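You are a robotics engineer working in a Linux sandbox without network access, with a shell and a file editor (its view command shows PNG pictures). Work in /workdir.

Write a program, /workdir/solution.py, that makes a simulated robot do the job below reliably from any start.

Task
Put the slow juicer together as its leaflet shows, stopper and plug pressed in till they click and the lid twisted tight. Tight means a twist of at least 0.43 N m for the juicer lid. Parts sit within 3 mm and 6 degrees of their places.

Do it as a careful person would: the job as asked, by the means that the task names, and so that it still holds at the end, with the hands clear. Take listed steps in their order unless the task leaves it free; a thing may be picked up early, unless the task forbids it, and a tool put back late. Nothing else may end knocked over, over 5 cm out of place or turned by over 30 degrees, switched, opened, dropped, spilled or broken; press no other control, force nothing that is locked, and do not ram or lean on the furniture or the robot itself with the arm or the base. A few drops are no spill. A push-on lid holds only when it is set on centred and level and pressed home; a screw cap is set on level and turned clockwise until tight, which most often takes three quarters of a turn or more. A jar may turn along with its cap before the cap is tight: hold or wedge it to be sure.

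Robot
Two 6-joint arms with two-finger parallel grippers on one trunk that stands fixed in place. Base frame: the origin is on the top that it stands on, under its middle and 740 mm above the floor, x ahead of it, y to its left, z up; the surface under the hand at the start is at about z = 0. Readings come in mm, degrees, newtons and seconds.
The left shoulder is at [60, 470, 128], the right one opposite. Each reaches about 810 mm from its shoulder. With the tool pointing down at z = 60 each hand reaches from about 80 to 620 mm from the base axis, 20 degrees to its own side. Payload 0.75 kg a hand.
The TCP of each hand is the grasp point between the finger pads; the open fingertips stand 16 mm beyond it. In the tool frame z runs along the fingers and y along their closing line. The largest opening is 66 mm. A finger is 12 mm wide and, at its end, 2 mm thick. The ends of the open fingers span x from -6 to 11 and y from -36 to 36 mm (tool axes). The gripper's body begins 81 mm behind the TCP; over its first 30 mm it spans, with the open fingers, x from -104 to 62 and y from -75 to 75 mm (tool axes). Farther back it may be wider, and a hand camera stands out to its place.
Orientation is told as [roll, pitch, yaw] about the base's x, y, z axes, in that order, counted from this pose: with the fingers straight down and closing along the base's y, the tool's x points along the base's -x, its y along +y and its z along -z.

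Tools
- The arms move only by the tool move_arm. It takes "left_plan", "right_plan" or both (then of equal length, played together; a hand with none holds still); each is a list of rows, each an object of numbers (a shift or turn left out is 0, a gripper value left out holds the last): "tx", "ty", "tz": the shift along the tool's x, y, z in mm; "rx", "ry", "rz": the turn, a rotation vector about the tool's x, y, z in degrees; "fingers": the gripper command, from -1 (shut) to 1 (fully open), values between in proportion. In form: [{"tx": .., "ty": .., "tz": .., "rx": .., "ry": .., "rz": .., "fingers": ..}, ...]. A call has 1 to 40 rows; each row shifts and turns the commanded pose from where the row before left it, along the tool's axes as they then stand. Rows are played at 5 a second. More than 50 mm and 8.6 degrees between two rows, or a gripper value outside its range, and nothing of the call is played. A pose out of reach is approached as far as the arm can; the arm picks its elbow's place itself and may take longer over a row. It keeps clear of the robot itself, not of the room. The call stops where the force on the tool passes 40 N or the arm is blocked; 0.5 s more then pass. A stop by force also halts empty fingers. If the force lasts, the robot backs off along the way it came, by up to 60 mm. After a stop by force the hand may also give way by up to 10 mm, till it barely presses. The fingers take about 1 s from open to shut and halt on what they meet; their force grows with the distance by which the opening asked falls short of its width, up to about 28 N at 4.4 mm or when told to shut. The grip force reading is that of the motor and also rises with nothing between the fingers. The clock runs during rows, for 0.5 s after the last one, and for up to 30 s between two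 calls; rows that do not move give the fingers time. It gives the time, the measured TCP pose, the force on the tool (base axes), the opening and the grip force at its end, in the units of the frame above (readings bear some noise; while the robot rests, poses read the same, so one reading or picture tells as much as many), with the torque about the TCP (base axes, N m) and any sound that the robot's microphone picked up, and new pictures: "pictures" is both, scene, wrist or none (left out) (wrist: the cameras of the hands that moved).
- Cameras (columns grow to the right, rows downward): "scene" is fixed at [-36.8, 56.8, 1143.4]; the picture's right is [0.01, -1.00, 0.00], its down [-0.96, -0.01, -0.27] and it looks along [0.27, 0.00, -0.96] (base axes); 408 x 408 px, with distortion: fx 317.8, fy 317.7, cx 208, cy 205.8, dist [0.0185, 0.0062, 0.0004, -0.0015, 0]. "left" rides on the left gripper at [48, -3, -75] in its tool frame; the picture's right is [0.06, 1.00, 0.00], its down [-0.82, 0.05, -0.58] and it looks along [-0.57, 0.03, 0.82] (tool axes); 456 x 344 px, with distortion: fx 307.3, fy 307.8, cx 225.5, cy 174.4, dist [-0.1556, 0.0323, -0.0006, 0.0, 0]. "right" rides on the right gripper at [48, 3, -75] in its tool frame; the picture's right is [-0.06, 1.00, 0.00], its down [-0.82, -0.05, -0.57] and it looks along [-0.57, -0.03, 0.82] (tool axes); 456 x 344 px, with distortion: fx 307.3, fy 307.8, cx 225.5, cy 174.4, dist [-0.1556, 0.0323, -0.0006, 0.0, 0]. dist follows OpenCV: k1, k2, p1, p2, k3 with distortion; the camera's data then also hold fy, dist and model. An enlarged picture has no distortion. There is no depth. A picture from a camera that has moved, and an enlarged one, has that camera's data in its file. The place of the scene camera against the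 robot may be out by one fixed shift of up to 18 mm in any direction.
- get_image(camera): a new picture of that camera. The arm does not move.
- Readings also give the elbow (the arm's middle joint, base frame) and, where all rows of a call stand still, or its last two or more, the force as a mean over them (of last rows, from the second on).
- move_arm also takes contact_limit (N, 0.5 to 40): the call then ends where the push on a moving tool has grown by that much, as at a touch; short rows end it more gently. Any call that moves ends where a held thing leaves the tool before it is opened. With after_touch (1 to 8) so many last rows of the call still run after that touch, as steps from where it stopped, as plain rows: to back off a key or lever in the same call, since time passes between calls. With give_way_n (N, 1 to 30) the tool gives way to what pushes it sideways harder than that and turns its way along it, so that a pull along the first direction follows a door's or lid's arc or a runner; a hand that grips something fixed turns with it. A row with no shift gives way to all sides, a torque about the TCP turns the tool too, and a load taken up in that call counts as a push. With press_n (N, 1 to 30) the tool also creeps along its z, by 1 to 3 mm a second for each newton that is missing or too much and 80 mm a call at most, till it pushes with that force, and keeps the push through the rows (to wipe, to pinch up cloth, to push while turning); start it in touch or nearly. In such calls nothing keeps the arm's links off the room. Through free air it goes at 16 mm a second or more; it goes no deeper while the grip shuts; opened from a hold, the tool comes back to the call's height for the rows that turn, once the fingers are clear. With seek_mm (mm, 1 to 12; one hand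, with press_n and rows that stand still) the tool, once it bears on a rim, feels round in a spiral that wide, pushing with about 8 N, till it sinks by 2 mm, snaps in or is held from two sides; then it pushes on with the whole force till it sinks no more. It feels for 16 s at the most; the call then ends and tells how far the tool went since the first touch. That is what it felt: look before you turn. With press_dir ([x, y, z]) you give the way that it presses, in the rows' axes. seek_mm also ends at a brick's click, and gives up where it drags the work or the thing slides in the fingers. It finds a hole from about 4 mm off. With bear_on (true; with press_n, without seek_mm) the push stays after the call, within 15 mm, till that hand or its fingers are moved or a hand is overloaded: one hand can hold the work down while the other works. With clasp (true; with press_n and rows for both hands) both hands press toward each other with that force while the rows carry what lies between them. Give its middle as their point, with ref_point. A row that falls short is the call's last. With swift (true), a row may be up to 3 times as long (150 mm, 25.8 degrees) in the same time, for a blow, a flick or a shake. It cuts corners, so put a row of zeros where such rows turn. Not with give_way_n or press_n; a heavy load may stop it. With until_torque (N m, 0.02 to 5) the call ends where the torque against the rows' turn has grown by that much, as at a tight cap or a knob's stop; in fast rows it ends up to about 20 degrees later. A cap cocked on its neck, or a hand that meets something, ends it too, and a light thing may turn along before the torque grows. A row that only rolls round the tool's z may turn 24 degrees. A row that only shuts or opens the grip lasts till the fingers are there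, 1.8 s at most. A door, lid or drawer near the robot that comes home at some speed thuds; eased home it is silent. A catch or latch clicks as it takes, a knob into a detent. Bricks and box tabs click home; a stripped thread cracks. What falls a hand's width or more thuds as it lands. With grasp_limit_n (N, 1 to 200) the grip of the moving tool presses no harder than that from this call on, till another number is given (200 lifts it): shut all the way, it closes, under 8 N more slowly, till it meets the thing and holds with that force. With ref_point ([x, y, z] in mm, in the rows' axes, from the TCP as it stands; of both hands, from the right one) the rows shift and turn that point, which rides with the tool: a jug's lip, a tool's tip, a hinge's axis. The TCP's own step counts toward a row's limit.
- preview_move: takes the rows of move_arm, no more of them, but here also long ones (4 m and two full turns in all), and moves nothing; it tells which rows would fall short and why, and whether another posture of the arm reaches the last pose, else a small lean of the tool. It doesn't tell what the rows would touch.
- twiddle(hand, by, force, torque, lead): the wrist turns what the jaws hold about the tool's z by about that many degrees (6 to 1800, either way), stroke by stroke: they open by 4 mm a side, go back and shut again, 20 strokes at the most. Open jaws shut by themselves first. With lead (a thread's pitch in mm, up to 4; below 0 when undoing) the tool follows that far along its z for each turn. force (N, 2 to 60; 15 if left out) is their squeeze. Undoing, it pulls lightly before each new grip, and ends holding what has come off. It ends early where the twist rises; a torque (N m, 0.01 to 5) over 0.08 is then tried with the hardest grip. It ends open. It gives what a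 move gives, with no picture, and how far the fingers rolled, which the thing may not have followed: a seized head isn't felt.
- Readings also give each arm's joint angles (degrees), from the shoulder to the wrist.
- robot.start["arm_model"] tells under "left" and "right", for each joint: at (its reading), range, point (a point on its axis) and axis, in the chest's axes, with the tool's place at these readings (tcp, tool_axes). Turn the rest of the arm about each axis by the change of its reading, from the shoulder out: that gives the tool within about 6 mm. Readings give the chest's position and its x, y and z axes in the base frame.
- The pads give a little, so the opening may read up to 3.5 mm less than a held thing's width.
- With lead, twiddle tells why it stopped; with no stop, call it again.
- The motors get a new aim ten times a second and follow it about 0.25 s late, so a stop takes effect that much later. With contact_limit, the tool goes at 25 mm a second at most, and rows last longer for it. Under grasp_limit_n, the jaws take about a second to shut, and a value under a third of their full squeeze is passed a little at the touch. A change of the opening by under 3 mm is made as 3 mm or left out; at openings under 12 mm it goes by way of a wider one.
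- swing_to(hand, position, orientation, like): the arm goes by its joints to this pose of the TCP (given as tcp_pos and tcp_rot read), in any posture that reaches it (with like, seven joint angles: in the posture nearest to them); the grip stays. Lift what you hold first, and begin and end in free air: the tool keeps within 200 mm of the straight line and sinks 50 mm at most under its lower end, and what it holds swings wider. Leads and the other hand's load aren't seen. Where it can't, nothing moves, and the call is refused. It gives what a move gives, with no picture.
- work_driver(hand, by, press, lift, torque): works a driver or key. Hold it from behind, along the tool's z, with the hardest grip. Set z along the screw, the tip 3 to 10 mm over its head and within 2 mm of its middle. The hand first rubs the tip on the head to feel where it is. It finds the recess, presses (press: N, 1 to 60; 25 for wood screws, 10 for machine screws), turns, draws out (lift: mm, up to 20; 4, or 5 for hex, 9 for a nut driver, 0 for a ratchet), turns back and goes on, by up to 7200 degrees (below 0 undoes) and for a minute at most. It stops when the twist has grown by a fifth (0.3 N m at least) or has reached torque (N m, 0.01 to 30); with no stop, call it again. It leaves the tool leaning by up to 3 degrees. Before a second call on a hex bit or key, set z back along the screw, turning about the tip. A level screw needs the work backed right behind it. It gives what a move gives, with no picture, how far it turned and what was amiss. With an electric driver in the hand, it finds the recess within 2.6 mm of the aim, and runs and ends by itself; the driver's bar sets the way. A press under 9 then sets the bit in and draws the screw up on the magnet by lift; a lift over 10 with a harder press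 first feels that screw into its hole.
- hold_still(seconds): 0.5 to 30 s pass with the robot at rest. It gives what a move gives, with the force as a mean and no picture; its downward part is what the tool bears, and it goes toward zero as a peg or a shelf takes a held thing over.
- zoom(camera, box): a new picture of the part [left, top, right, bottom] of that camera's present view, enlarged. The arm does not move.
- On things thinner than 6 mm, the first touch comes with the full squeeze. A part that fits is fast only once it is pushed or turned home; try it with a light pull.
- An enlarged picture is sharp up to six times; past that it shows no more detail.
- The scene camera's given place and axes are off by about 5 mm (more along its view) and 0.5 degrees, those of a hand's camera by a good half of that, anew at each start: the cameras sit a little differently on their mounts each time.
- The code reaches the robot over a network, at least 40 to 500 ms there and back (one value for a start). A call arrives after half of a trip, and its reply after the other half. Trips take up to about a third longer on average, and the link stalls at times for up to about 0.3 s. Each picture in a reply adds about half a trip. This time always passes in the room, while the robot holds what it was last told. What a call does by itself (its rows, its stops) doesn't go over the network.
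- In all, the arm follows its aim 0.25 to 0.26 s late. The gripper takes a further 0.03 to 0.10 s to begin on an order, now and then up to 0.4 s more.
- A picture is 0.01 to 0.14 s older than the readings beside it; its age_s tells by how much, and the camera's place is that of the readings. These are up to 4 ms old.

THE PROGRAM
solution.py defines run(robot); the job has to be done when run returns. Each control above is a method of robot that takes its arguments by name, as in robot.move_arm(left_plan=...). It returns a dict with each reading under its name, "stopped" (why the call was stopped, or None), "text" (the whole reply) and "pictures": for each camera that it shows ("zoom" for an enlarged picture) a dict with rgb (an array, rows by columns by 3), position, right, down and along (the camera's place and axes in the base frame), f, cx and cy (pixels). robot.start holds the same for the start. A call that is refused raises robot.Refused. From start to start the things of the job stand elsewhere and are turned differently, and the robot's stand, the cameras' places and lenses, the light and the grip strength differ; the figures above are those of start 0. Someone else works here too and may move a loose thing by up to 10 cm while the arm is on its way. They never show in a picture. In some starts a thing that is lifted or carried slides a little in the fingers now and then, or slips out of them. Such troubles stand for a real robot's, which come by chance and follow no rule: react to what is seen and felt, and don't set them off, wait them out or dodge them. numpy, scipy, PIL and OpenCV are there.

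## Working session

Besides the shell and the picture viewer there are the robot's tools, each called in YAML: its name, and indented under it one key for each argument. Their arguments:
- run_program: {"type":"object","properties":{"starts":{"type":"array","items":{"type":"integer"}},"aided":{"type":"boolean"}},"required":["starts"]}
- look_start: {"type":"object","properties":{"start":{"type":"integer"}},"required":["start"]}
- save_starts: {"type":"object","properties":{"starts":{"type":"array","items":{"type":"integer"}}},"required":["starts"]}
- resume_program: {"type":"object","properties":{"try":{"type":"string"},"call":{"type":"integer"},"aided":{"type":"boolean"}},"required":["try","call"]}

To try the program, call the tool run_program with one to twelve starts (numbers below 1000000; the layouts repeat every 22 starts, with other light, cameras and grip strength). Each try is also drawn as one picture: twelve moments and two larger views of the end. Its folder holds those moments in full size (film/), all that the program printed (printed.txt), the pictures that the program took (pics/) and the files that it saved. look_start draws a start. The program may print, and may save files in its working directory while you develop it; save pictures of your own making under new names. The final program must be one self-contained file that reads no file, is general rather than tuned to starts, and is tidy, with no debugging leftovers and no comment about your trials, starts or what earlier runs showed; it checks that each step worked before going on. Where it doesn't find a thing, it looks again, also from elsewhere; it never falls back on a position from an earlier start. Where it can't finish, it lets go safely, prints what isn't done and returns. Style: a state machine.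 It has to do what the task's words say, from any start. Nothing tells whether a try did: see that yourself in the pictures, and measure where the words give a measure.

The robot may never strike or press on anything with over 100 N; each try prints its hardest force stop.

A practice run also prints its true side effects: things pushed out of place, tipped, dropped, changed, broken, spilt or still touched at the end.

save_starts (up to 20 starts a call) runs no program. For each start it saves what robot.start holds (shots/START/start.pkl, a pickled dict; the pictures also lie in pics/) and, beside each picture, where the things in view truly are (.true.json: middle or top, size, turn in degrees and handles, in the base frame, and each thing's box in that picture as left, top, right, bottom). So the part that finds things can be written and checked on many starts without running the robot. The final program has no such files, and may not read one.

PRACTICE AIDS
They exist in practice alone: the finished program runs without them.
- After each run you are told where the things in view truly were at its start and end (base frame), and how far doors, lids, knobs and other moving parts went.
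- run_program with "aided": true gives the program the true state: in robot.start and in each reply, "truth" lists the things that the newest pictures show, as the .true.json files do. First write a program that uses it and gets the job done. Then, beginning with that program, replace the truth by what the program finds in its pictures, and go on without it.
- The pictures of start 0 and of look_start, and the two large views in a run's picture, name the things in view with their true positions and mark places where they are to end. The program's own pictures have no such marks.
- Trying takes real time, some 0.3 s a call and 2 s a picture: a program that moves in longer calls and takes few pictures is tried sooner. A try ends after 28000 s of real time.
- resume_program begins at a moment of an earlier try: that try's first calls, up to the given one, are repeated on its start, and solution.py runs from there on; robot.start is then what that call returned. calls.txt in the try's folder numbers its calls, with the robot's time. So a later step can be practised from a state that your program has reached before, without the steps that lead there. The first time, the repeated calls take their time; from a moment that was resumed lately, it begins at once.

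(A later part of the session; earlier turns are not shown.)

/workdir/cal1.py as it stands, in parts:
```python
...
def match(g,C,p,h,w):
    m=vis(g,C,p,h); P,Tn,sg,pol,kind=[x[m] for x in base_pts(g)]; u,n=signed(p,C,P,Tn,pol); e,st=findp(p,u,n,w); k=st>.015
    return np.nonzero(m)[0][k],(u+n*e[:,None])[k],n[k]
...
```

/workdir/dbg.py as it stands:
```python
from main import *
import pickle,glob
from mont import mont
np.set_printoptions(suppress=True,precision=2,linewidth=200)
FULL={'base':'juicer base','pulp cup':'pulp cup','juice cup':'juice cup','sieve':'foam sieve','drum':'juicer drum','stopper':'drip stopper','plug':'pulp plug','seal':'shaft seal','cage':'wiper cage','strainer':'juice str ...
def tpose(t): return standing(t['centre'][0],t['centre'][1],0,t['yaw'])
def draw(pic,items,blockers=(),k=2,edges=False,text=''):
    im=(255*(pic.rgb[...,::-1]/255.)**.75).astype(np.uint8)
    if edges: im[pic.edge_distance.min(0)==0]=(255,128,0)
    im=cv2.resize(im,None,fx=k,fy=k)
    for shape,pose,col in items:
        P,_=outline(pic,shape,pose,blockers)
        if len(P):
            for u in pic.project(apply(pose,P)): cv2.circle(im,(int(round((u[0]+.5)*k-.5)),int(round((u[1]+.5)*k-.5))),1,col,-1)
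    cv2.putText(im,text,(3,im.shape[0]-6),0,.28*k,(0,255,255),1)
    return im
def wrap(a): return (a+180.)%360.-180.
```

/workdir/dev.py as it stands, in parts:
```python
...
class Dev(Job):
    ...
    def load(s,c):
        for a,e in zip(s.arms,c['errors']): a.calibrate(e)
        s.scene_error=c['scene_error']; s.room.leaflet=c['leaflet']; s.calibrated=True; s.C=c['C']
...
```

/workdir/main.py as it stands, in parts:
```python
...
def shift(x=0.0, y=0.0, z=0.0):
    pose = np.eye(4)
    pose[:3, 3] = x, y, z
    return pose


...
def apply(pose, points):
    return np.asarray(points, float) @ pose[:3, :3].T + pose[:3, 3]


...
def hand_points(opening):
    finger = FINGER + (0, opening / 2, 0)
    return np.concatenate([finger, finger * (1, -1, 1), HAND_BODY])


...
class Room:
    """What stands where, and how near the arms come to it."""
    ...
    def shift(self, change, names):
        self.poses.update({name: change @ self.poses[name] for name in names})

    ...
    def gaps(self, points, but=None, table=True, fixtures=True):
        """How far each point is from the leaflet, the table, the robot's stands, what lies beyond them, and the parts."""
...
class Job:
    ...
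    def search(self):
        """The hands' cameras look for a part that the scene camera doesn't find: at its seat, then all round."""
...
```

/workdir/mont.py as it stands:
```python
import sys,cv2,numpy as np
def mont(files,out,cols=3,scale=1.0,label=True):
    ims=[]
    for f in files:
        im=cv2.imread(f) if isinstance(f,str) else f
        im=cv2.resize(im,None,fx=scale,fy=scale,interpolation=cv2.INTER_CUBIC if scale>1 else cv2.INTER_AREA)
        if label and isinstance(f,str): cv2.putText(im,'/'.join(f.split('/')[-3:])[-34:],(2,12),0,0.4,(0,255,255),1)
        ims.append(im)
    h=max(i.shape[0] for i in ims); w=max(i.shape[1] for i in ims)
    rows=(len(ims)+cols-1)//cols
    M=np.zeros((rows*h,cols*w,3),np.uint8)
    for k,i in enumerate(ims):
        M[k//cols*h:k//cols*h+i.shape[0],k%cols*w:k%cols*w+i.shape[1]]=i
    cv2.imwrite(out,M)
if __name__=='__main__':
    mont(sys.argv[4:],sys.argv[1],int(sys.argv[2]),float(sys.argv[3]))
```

```bash
cd /workdir; cat > tmp/b11.py <<'EOF'
import sys,re
for d in sys.argv[1:]:
    print('##',d); out='';last=''
    for l in open(d+'/log.txt'):
        l=l.strip().replace('.0 ',' ').replace('.0]',']')
        m=re.match(r'#### (.*?) truth \[(.*?)\] (\d+) seen \[(.*?)\] (\d+)',l)
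        if m:
            if m[1]!=last: out+='\n'+m[1]+':'; last=m[1]
            e=[round(float(b)-float(a)) for a,b in zip(m[2].split(),m[4].split())]
            out+=' (%s t%s/%s%s)'%(m[2],m[3],m[5],' e%s'%e if max(map(abs,e))>3 else ''); continue
        if l.startswith('#### plan'): out+=' '+l[10:].replace('lean ','').replace(' to tilt ','>').replace(' cost ',' c'); continue
        if l.startswith('####'): out+=' !'+re.sub(r'; the commanded.*|trouble the |stopped in row.*hand\)','',l[5:])[:70]; continue
        if l.startswith('inspect'): out+=' i'+re.search(r' (\d [\d.]+)',l)[1]
    print(out)
EOF
python tmp/b11.py runs/034_*
```

```text
## runs/034_start10
 i3 0.51
auger: (503 -452 26 t77/77) right 40>0 c1.4 0s (528 -338 35 t0/0) i2 0.63
stopper: (343 189 10 t90/90) left 75>90 c4.2 6s (367 301 10 t90/90) left 50>0 c1.6 1s (286 160 11 t0/0) i3 0.53
pusher: (88 114 21 t84/82) left 40>0 c1.8 0s (166 21 40 t0/0) i2 0.69
plug: (187 -381 11 t0/0) !setup right arm : the held thing left the tool i3 0.76
strainer: (362 -309 33 t0/0) i3 0.50
auger: (392 -415 26 t77/77) right 60>0 c5.6 0s (469 -338 35 t0/0) i3 0.79
pulp cup: (541 -385 35 t0/0) i1 0.44
stopper: (337 350 10 t90/91) left 60>0 c5.8 1s (205 140 11 t0/0) i2 0.43
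auger: (216 -459 26 t77/78) right 30>0 c0.6 0s !right arm : the held thing left the tool i3 0.30 (494 -423 27 t80/73 e[-283, 82, 0]) right 60>77 c14.2 9s !auger is not where it was i3 0.19 !auger is not where it seemed to be i3 0.29 (494 -423 27 t80/128 e[-198, 136, 2]) !trouble no arm can take the auger i3 0.23 !auger is not where it seemed to be i3 0.55
pusher: (160 105 21 t84/82) left 75>84 c0.6 1s (368 298 21 t84/84) left 40>0 c0.9 0s (166 61 40 t0/0)
## runs/034_start11
 i3 0.54
auger: (374 -424 26 t77/77) right 40>0 c0.6 0s !right arm : the held thing left the tool i3 0.54 (392 -244 26 t77/76) right 90>77 c1 1s !right arm : the held thing left the tool i3 0.54 (391 -245 26 t77/77) right 90>77 c1 1s !right arm : the held thing left the tool i2 0.54 (406 -235 26 t77/76) right 75>77 c1.7 1s (433 -407 26 t77/77) right 40>0 c0.9 0s (458 -331 35 t0/0 e[-4, 2, 0]) i3 0.63
stopper: (341 255 10 t90/90) left 40>0 c2.8 0s (339 153 11 t0/0) i1 0.33
pusher: (-290 599 -719 t84/89 e[252, -585, 741]) !trouble no arm can take the pusher i1 0.28 (-290 599 -719 t84/84 e[330, -560, 741]) left 40>0 c2.3 0s !pusher is not where it was i3 0.14 !pusher is not where it seemed to be i1 0.23 !pusher is not where it seemed to be i1 0.23 !pusher is not where it seemed to be i3 0.62
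plug: (357 -384 14 t90/90) right 60>0 c5.6 0s (234 -289 11 t0/0) i3 0.72
strainer: (528 -450 33 t0/0) i2 0.30
auger: (261 -484 26 t77/69 e[168, 358, 1]) right 90>77 c1 1s !auger is not where it was i2 0.29 (261 -484 26 t77/128 e[186, 349, 4]) right 105>77 c10.2 5s !auger is not where it was i1 0.41 (261 -484 26 t77/126 e[188, 361, 6]) right 120>77 c5.3 3s !auger is not where it was i1 0.42 (261 -484 26 t77/70 e[168, 368, 0]) right 90>77 c1.1 1s !auger is not where it was i1 0.46 (261 -484 26 t77/124 e[188, 361, 7]) right 120>77 c5.1 3s !auger is not where it was i1 0.42
pulp cup: (369 -427 34 t87/12 e[-370, 374, 4]) i2 0.51
stopper: (298 161 10 t90/91) left 90>90 c0.2 4s (380 291 10 t90/90) left 40>0 c2.6 0s (338 153 11 t0/0) !skip auger !skip pusher
## runs/034_start5
 i3 0.55
auger: (173 -215 26 t77/77) right 60>0 c2.1 0s (134 -178 35 t0/0) i1 0.72
stopper: (132 -56 11 t0/0) i3 0.53
pusher: (419 235 21 t84/83) left 40>0 c1.2 0s !left arm : the force on the tool passed its limit at 40 N (the reading !left arm : the force on the tool passed its limit at 45 N (the reading !left arm : the force on the tool passed its limit at 46 N (the reading !pusher has to be taken anew i1 0.22 !pusher is not where it seemed to be i2 0.63
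plug: (179 -436 14 t90/88) !trouble no arm can take the plug i2 0.64 (179 -436 14 t90/89) !trouble no arm can take the plug i2 0.62 (179 -436 14 t90/89) !trouble no arm can take the plug i2 0.14 !plug is not where it seemed to be i3 0.11 !plug is not where it seemed to be !setup right arm : the held thing left the tool i3 0.73
strainer: (522 -370 33 t0/0) i3 0.50
auger: (204 -213 26 t77/77) right 60>0 c2.6 0s (133 -137 35 t0/0) i1 0.41
pulp cup: (195 65 39 t75/9 e[-197, -6, -4]) !setup left arm : the force on the tool passed its limit at 40 N (the r i3 0.10 !stopper is not where it seemed to be !left arm falls short
## runs/034_start9
 i3 0.47
auger: (324 -369 26 t77/77) right 90>77 c0.6 3s (370 -402 26 t77/77) right 40>0 c0.8 0s (370 -322 35 t0/0) i3 0.69
stopper: (190 158 60 t46/179 e[14, -29, -49]) left 135>90 c6.5 12s (190 197 10 t90/90) left 50>0 c4.6 0s (248 37 11 t0/0) i3 0.48
pusher: (292 183 21 t84/83) left 60>0 c1.8 0s (269 177 40 t0/0) i3 0.62
plug: (106 191 14 t90/90) left 40>0 c1.4 0s (208 76 11 t0/0 e[3, 4, 0]) i1 0.72
strainer: (493 -121 33 t0/0) i3 0.50
auger: (307 -258 26 t77/77) right 40>0 c1.1 0s (354 -320 35 t0/0 e[-6, -1, 0]) i3 0.79
pulp cup: (456 -365 35 t0/0) i1 0.62
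stopper: (357 186 10 t90/91 e[3, 4, -5]) left 90>90 c3.9 9s (210 277 10 t90/90) left 50>0 c1.5 0s (249 116 11 t0/0) i3 0.66
auger: (410 -271 29 t135/134) right 120>77 c1.6 1s (251 -298 26 t77/77) right 50>0 c0.9 0s (250 -304 35 t0/0) i2 0.50
pusher: (292 191 21 t84/83) left 50>0 c1 0s (290 197 40 t0/0)
```

```bash
cd /workdir && grep -v "^####\|inspect\|find\|survey\|recover" runs/034_start11/log.txt | sed -n '10,36p' | cut -c1-175; echo; grep -v "inspect\|find\|survey\|recover" runs/034_start5/log.txt | sed -n '/#### pusher/,/#### plug/p' | head -20 | cut -c1-200; ls runs/034_start5/d*pusher* runs/034_start11/d0[012]*auger* | xargs -n1 basename | tr '\n' ' '
```

```text
    [35] MOVED plug [284.0 -353.0 11.0] [269.0 -352.0 11.0] 0
    [35] thud None
    [36] MOVED auger [374.0 -422.0 26.0] [374.0 -424.0 26.0] 77
    cage 0.67 at [328.9 -326.5] z-0.0 tilt 0 T[329.0 -327.0] z0 tilt 0 yaw -151 
    auger 0.63 at [372.4 -420.6] z18.5 tilt 77 T[374.0 -424.0] z-21 tilt 77 yaw -76
== auger right lean 40 cost 0.6 RELAY [450.0 -320.0]  call 51 t 111 real 173
  look auger  sup 0.71 seen 0.53 col 0.55 [-0.4 0.4 -0.6] at [372.7 -424.1] z16.1 tilt 76.9 T[374.0 -424.0] z-21 tilt 77 yaw -76
  look auger  sup 0.60 seen 0.55 col 0.59 [0.8 -0.6 -0.9] at [373.3 -424.3] z15.2 tilt 76.3 T[374.0 -424.0] z-21 tilt 77 yaw -76
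   [66] come_down [-0.7 0.0 -1.2] P -15/5.9 -4/2.8 -1/-2.7 -4/15.7 -4/11.3 -3/7.0 -0/3.0 0/-1.2
  hold sup 0.81 seen 0.38 k 1.00 n 1 [0.3 0.0 0.5 0.1 0.2 -0.3] open 12.9 tilt 77.4 at [371.6 -424.1] z43.1 T[373.0 -424.0] z6 tilt 77 yaw -77
    [70] None stopped in row 22 (right hand): the held thing left the tool; the commanded pose is now the measured one
 TROUBLE carry the right arm stopped in row 22 (right hand): the held thing left the tool; the commanded pose is now the measured one
    auger 0.32 at [395.9 -248.6] z53.5 tilt 135 T[392.0 -244.0] z-11 tilt 77 yaw -81
== auger right lean 90 cost 1.0 RELAY [428.5 -366.4]  call 91 t 204 real 263
  look auger  sup 0.61 seen 0.51 col 0.60 [-1.6 2.0 1.1] at [389.7 -242.4] z18.0 tilt 73.8 T[392.0 -244.0] z-11 tilt 77 yaw -81
  look auger  sup 0.56 seen 0.50 col 0.63 [0.3 0.6 0.6] at [389.9 -242.2] z18.6 tilt 72.0 T[392.0 -244.0] z-11 tilt 77 yaw -81
   [104] come_down [0.1 -0.5 0.6] P -6/3.1 -5/0.4 -4/20.7 -6/14.5 -5/10.0 -3/6.7 -5/0.6
    [106] None stopped in row 7 (right hand): the held thing left the tool; the commanded pose is now the measured one
 TROUBLE grasp the right arm stopped in row 7 (right hand): the held thing left the tool; the commanded pose is now the measured one
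    auger 0.39 at [385.8 -256.4] z18.5 tilt 77 T[391.0 -245.0] z-12 tilt 77 yaw -61
== auger right lean 90 cost 1.0 RELAY [428.5 -366.4]  call 126 t 289 real 339
  look auger  sup 0.64 seen 0.51 col 0.58 [-0.2 2.3 3.2] at [390.8 -242.6] z20.5 tilt 75.1 T[391.0 -245.0] z-12 tilt 77 yaw -61
  look auger  sup 0.56 seen 0.52 col 0.62 [-0.0 0.7 0.1] at [390.3 -242.0] z20.6 tilt 75.6 T[391.0 -245.0] z-12 tilt 77 yaw -61
   [140] come_down [0.1 0.7 0.1] P -3/3.2 -4/-0.1 -3/21.6 -4/16.2 -4/11.4 -4/6.0 -5/1.3 -3/0.1
  hold sup 0.41 seen 0.14 k 1.00 n 1 [0.0 0.0 -0.0 0.0 0.0 0.0] open 11.2 tilt 75.5 at [389.1 -243.7] z46.9 T[389.0 -237.0] z-8 tilt 49 yaw -73
    [144] None stopped in row 2 (right hand): the held thing left the tool; the commanded pose is now the measured one
 TROUBLE carry the right arm stopped in row 2 (right hand): the held thing left the tool; the commanded pose is now the measured one

#### pusher truth [419.0 235.0 21.0] 84 seen [420.6 234.4 20.9] 83
#### plan left lean 40 to tilt 0 cost 1.2 0s
== pusher left lean 40 cost 1.2 RELAY [350.0 200.0]  call 150 t 320 real 363
  look pusher  sup 0.83 seen 0.79 col 0.46 [0.0 0.6 0.7] at [421.0 234.8] z16.9 tilt 83.3 T[419.0 235.0] z-13 tilt 84 yaw 164
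  look pusher  sup 0.81 seen 0.78 col 0.43 [-0.6 -1.1 -0.4] at [420.5 233.7] z16.4 tilt 83.3 T[419.0 235.0] z-13 tilt 84 yaw 164
   [163] come_down [-0.7 -0.4 0.6] P -3/6.8 -1/0.5 -6/19.2 -4/14.5 -4/11.2 0/6.7 -3/0.6
  hold sup 0.66 seen 0.46 k 1.00 n 1 [0.0 -0.3 0.9 -0.1 -0.6 -0.7] open 23.9 tilt 83.7 at [419.7 235.7] z42.6 T[418.0 236.0] z12 tilt 84 yaw 164
  hold sup 0.84 seen 0.46 k 1.00 n 1 [-0.1 0.0 0.1 -0.4 -0.2 -0.5] open 24.1 tilt 0.1 at [353.8 204.0] z36.8 T[353.0 204.0] z37 tilt 0 yaw -46
    [169] None stopped in row 8 (left hand): the force on the tool passed its limit at 40 N (the readings are from after the stop); the commanded pose is now the measured one
 TROUBLE lower the left arm stopped in row 8 (left hand): the force on the tool passed its limit at 40 N (the readings are from after the stop); the commanded pose is now the measured one
#### trouble the left arm stopped in row 8 (left hand): the force on the tool passed its limit at 40 N (the readings are from after the stop); the commanded pose is now the measured one
  hold sup 0.51 seen 0.47 k 1.00 n 1 [3.9 0.0 -2.8 -0.2 -0.4 -0.5] open 23.6 tilt 0.7 at [353.9 203.2] z37.7 T[353.0 204.0] z43 tilt 1 yaw -46
  hold sup 0.73 seen 0.49 k 1.00 n 1 [2.5 -0.1 -3.8 -0.5 0.6 -0.9] open 23.6 tilt 0.6 at [354.8 202.8] z36.3 T[354.0 203.0] z37 tilt 1 yaw -46
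    [175] None stopped in row 6 (left hand): the force on the tool passed its limit at 45 N (the readings are from after the stop); the commanded pose is now the measured one
 TROUBLE lower the left arm stopped in row 6 (left hand): the force on the tool passed its limit at 45 N (the readings are from after the stop); the commanded pose is now the measured one
#### trouble the left arm stopped in row 6 (left hand): the force on the tool passed its limit at 45 N (the readings are from after the stop); the commanded pose is now the measured one
  hold sup 0.76 seen 0.49 k 1.00 n 1 [0.3 -0.1 -0.6 0.1 -0.7 0.1] open 23.6 tilt 0.3 at [353.8 204.0] z42.8 T[353.0 204.0] z43 tilt 0 yaw -45
  hold sup 0.74 seen 0.51 k 1.00 n 1 [0.1 -0.0 -0.2 -0.0 0.1 -0.0] open 23.6 tilt 0.2 at [354.7 202.9] z37.2 T[354.0 203.0] z37 tilt 0 yaw -45
    [181] None stopped in row 4 (left hand): the force on the tool passed its limit at 46 N (the readings are from after the stop); the commanded pose is now the measured one
 TROUBLE lower the left arm stopped in row 4 (left hand): the force on the tool passed its limit at 46 N (the readings are from after the stop); the commanded pose is now the measured one
d003_auger_look.jpg d004_auger_look.jpg d005_auger_hold.jpg d006_auger_hold.jpg d008_auger_inspect.jpg d009_auger_inspect.jpg d010_auger_inspect.jpg d011_auger_look.jpg d012_auger_look.jpg d013_auger_hold.jpg d015_auger_inspect.jpg d016_auger_inspect.jpg d017_auger_inspect.jpg d018_auger_look.jpg d019_auger_look.jpg d021_auger_inspect.jpg d022_auger_inspect.jpg d023_auger_inspect.jpg d024_auger_look.jpg d025_auger_look.jpg d026_auger_hold.jpg d028_auger_inspect.jpg d029_auger_inspect.jpg d021_pusher_look.jpg d022_pusher_look.jpg d023_pusher_hold.jpg d024_pusher_hold.jpg d026_pusher_inspect.jpg d027_pusher_inspect.jpg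 d028_pusher_inspect.jpg d029_pusher_look.jpg d030_pusher_look.jpg d031_pusher_hold.jpg d032_pusher_hold.jpg d033_pusher_hold.jpg d034_pusher_hold.jpg d035_pusher_hold.jpg d036_pusher_hold.jpg d040_pusher_look.jpg d041_pusher_look.jpg d042_pusher_look.jpg d043_pusher_look.jpg d044_pusher_look.jpg d045_pusher_look.jpg d047_pusher_inspect.jpg 
```

```bash
cd /workdir && python mont.py tmp/a.jpg 3 0.55 runs/034_start11/d013_auger_hold.jpg runs/034_start11/d019_auger_look.jpg runs/034_start11/d026_auger_hold.jpg runs/034_start5/d032_pusher_hold.jpg runs/034_start5/d033_pusher_hold.jpg $(ls runs/034_start11/d*auger_inspect.jpg | tail -1); python - <<'EOF'
from dbg import *
d=pickle.load(open('runs/034_start5/p032.pkl','rb')); T=d['fingers'][1]; print(T.round(2)); print({k:v[:3,3].round() for k,v in d['poses'].items()})
room=Room(); room.poses=d['poses']
for dz in (0,10,20,37): 
    P=apply(shift(0,0,-dz)@T,hand_points(40)); g=room.gaps(P); print(dz,g.min().round(),P[g.argmin()].round())
EOF
```

```text
[[ -0.74  -0.21  -0.63 361.15]
 [ -0.15   0.98  -0.15 204.2 ]
 [  0.65  -0.02  -0.76 111.15]
 [  0.     0.     0.     1.  ]]
{'base': array([281., -55.,  -0.]), 'hopper': array([ 452., -232.,   -0.]), 'sieve': array([  72., -297.,   -0.]), 'drum': array([457., 113.,  -0.]), 'strainer': array([ 523., -368.,   -0.]), 'pulp cup': array([ 238., -462.,   -0.]), 'cage': array([ 384., -358.,   -0.]), 'lid': array([229., 265.,  -0.]), 'seal': array([ 442., -130.,   -0.]), 'plug': array([  79., -105.,   -0.]), 'juice cup': array([ 258., -333.,   -0.]), 'auger': array([ 131., -181.,   -0.]), 'stopper': array([128., -59.,  -1.])}
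0 57.0 [340. 222. 104.]
10 55.0 [340. 222.  94.]
20 53.0 [499. 205.  80.]
37 42.0 [399. 170.  85.]
```

View /workdir/tmp/a.jpg

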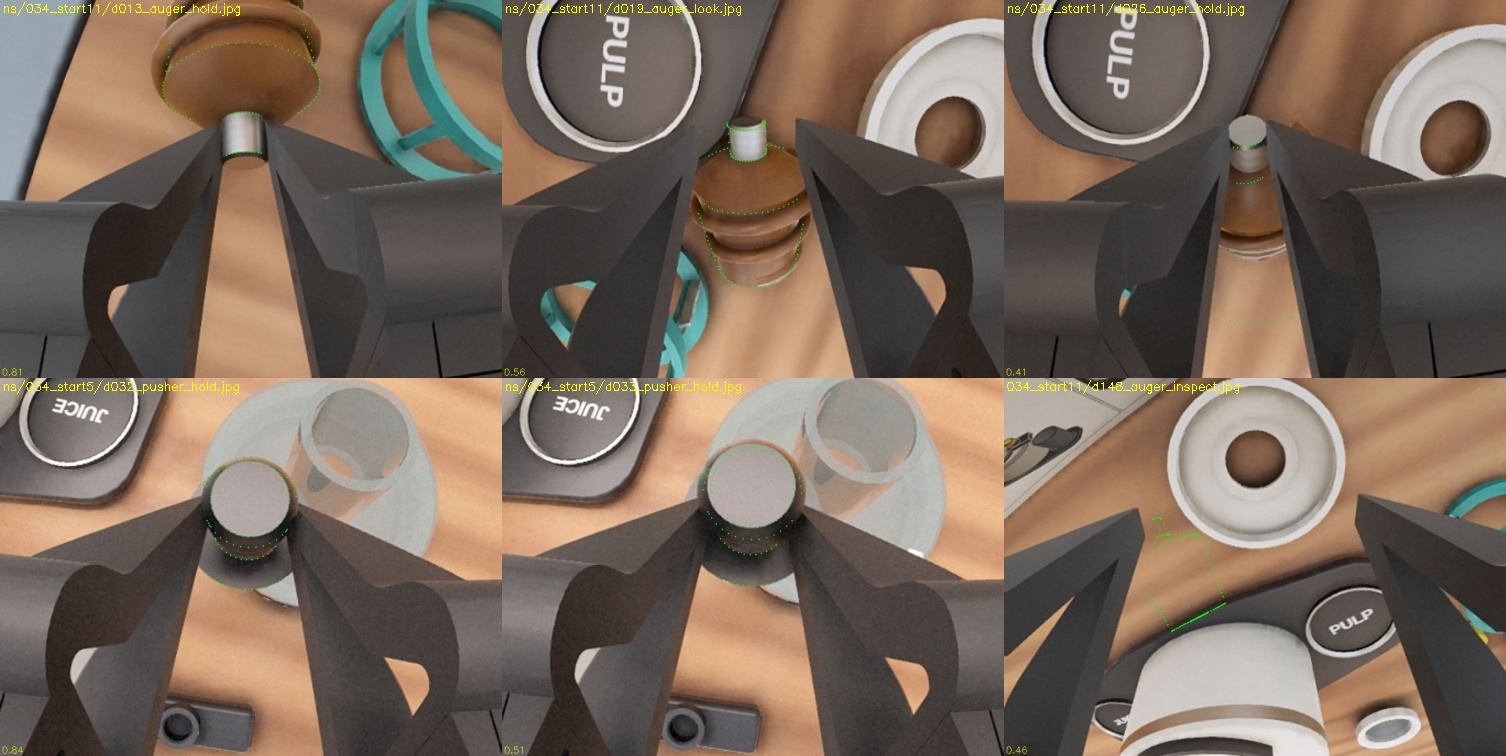

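```bash
cd /workdir && grep -n -B2 "MOVED lid" runs/034_start5/log.txt | cut -c1-170 | head; tail -22 runs/034_start5/log.txt | cut -c1-190; echo; for f in runs/02[4-9]*/log.txt runs/03[0-4]*/log.txt; do python - $f <<'EOF'
import sys,re
part='';out=[]
for l in open(sys.argv[1]):
    m=re.match(r'== (.*?) (right|left).*call (\d+)',l)
    if m: part=m[1];c=int(m[3])
    m=re.match(r'\s+\[(\d+)\] MOVED (.*?) \[(.*?)\] \[(.*?)\] (\d+)',l)
    if m and m[5]=='0':
        a,b=[[float(x) for x in m[k].split()] for k in(3,4)]; d=((a[0]-b[0])**2+(a[1]-b[1])**2)**.5
        if d>22 and a[2]==b[2] and (m[2]!=part or int(m[1])-c<5) and a[2]<47: out.append('%s@%s(during %s+%d) %.0f'%(m[2],m[1],part,int(m[1])-c if part else 0,d))
if out: print(sys.argv[1][5:-8],out[:4])
EOF
done
```

```text
47-  hold sup 0.81 seen 0.56 k 1.00 n 1 [0.0 -0.0 -0.1 -0.0 -0.0 -0.0] open 23.6 tilt 0.5 at [355.3 205.1] z20.0 T[354.0 206.0] z20 tilt 1 yaw -61
48-    [134] MOVED pusher [354.0 206.0 136.0] [419.0 235.0 21.0] 84
49:    [134] MOVED lid [235.0 268.0 46.0] [233.0 269.0 46.0] 0
--
53-    pusher 0.43 at [421.9 233.8] z16.7 tilt 84 T[419.0 235.0] z-13 tilt 84 yaw 164
54- > inspect call 143 t 291 real 335
55:    [146] MOVED lid [233.0 269.0 46.0] [286.0 246.0 46.0] 0
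56:    [148] MOVED lid [286.0 246.0 46.0] [311.0 235.0 46.0] 0
 > search call 662 t 1486 real 1663
  look stopper FAILED sup 0.25 seen 0.74 col 0.06 [-3.0 -5.9 -8.6] at [280.1 -58.7] z121.4 tilt 10.7 T[263.0 819.0] z287 tilt 11 yaw -100
  look stopper FAILED sup 0.22 seen 0.72 col 0.06 [-3.1 -6.1 -12.9] at [282.3 -59.9] z121.6 tilt 9.9 T[263.0 819.0] z287 tilt 11 yaw -100
  look stopper FAILED sup 0.25 seen 0.74 col 0.06 [-3.2 -6.7 -16.3] at [279.8 -59.5] z122.7 tilt 11.2 T[263.0 819.0] z287 tilt 11 yaw -100
  look stopper FAILED sup 0.23 seen 0.75 col 0.06 [9.2 -5.5 -2.7] at [295.1 -59.3] z127.3 tilt 10.3 T[263.0 819.0] z287 tilt 11 yaw -100
  look stopper FAILED sup 0.21 seen 0.69 col 0.06 [11.1 -6.7 -3.2] at [298.7 -58.5] z131.3 tilt 13.9 T[263.0 819.0] z287 tilt 11 yaw -100
  look stopper FAILED sup 0.24 seen 0.78 col 0.06 [5.8 -4.2 -20.3] at [289.5 -56.4] z118.7 tilt 6.9 T[263.0 819.0] z287 tilt 11 yaw -100
  find True missing ['stopper', 'pusher']
    [671] thud None
  find True missing ['stopper', 'pusher']
  find True missing ['pusher'] 
    stopper 0.29 at [84.1 63.3] z10.0 tilt 90 T[169.0 587.0] z-4 tilt 90 yaw 52
 > inspect call 675 t 1552 real 1740
  inspect stopper 3 0.10 ('[75.1 40.0] z3.7', 63) T[169.0 587.0] z-4 tilt 90 yaw 52 4s
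 TROUBLE inspect the stopper is not where it seemed to be
#### trouble the stopper is not where it seemed to be
 > recover call 686 t 1604 real 1783
  hold sup 0.22 seen 0.75 k 0.93 n 3 [0.0 0.0 0.0 0.0 0.0 0.0] open 65.7 tilt 10.8 at [266.3 820.1] z294.6 T[169.0 587.0] z-4 tilt 90 yaw 52
 TROUBLE carry the left arm falls short
#### trouble the left arm falls short
 > recover call 689 t 1617 real 1793
 TROUBLE recover it found no way there; nothing moved

026_start4 ['auger@390(during auger+1) 62', 'auger@392(during auger+3) 28']
026_start6 ['sieve@88(during sieve+3) 54']
030_start1 ['plug@241(during plug+3) 55']
031_start3 ['pulp cup@19(during pulp cup+1) 71']
033_start10 ['strainer@213(during stopper+11) 77', 'plug@213(during stopper+11) 266']
034_start11 ['cage@35(during auger+17) 57']
034_start5 ['lid@146(during pusher+32) 58', 'lid@148(during pusher+34) 27']
034_start9 ['hopper@356(during strainer+17) 33']
```

```bash
cd /workdir && wc -l src/*.py && cat build.sh && cat tmp/sol_dev.py && cat solution.py
```

```text
   92 src/a_maths.py
  226 src/b_shapes.py
  218 src/c_vision.py
  244 src/d_arm.py
  140 src/e_room.py
  221 src/f_parts.py
  175 src/g_scene.py
  569 src/h_job.py
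 1885 total
#!/bin/bash
cd /workdir; cat src/*.py > main.py
import sys; sys.path.insert(0,'/workdir')
from dev import run
import sys; sys.path.insert(0,'/workdir')
from exp11 import run
```

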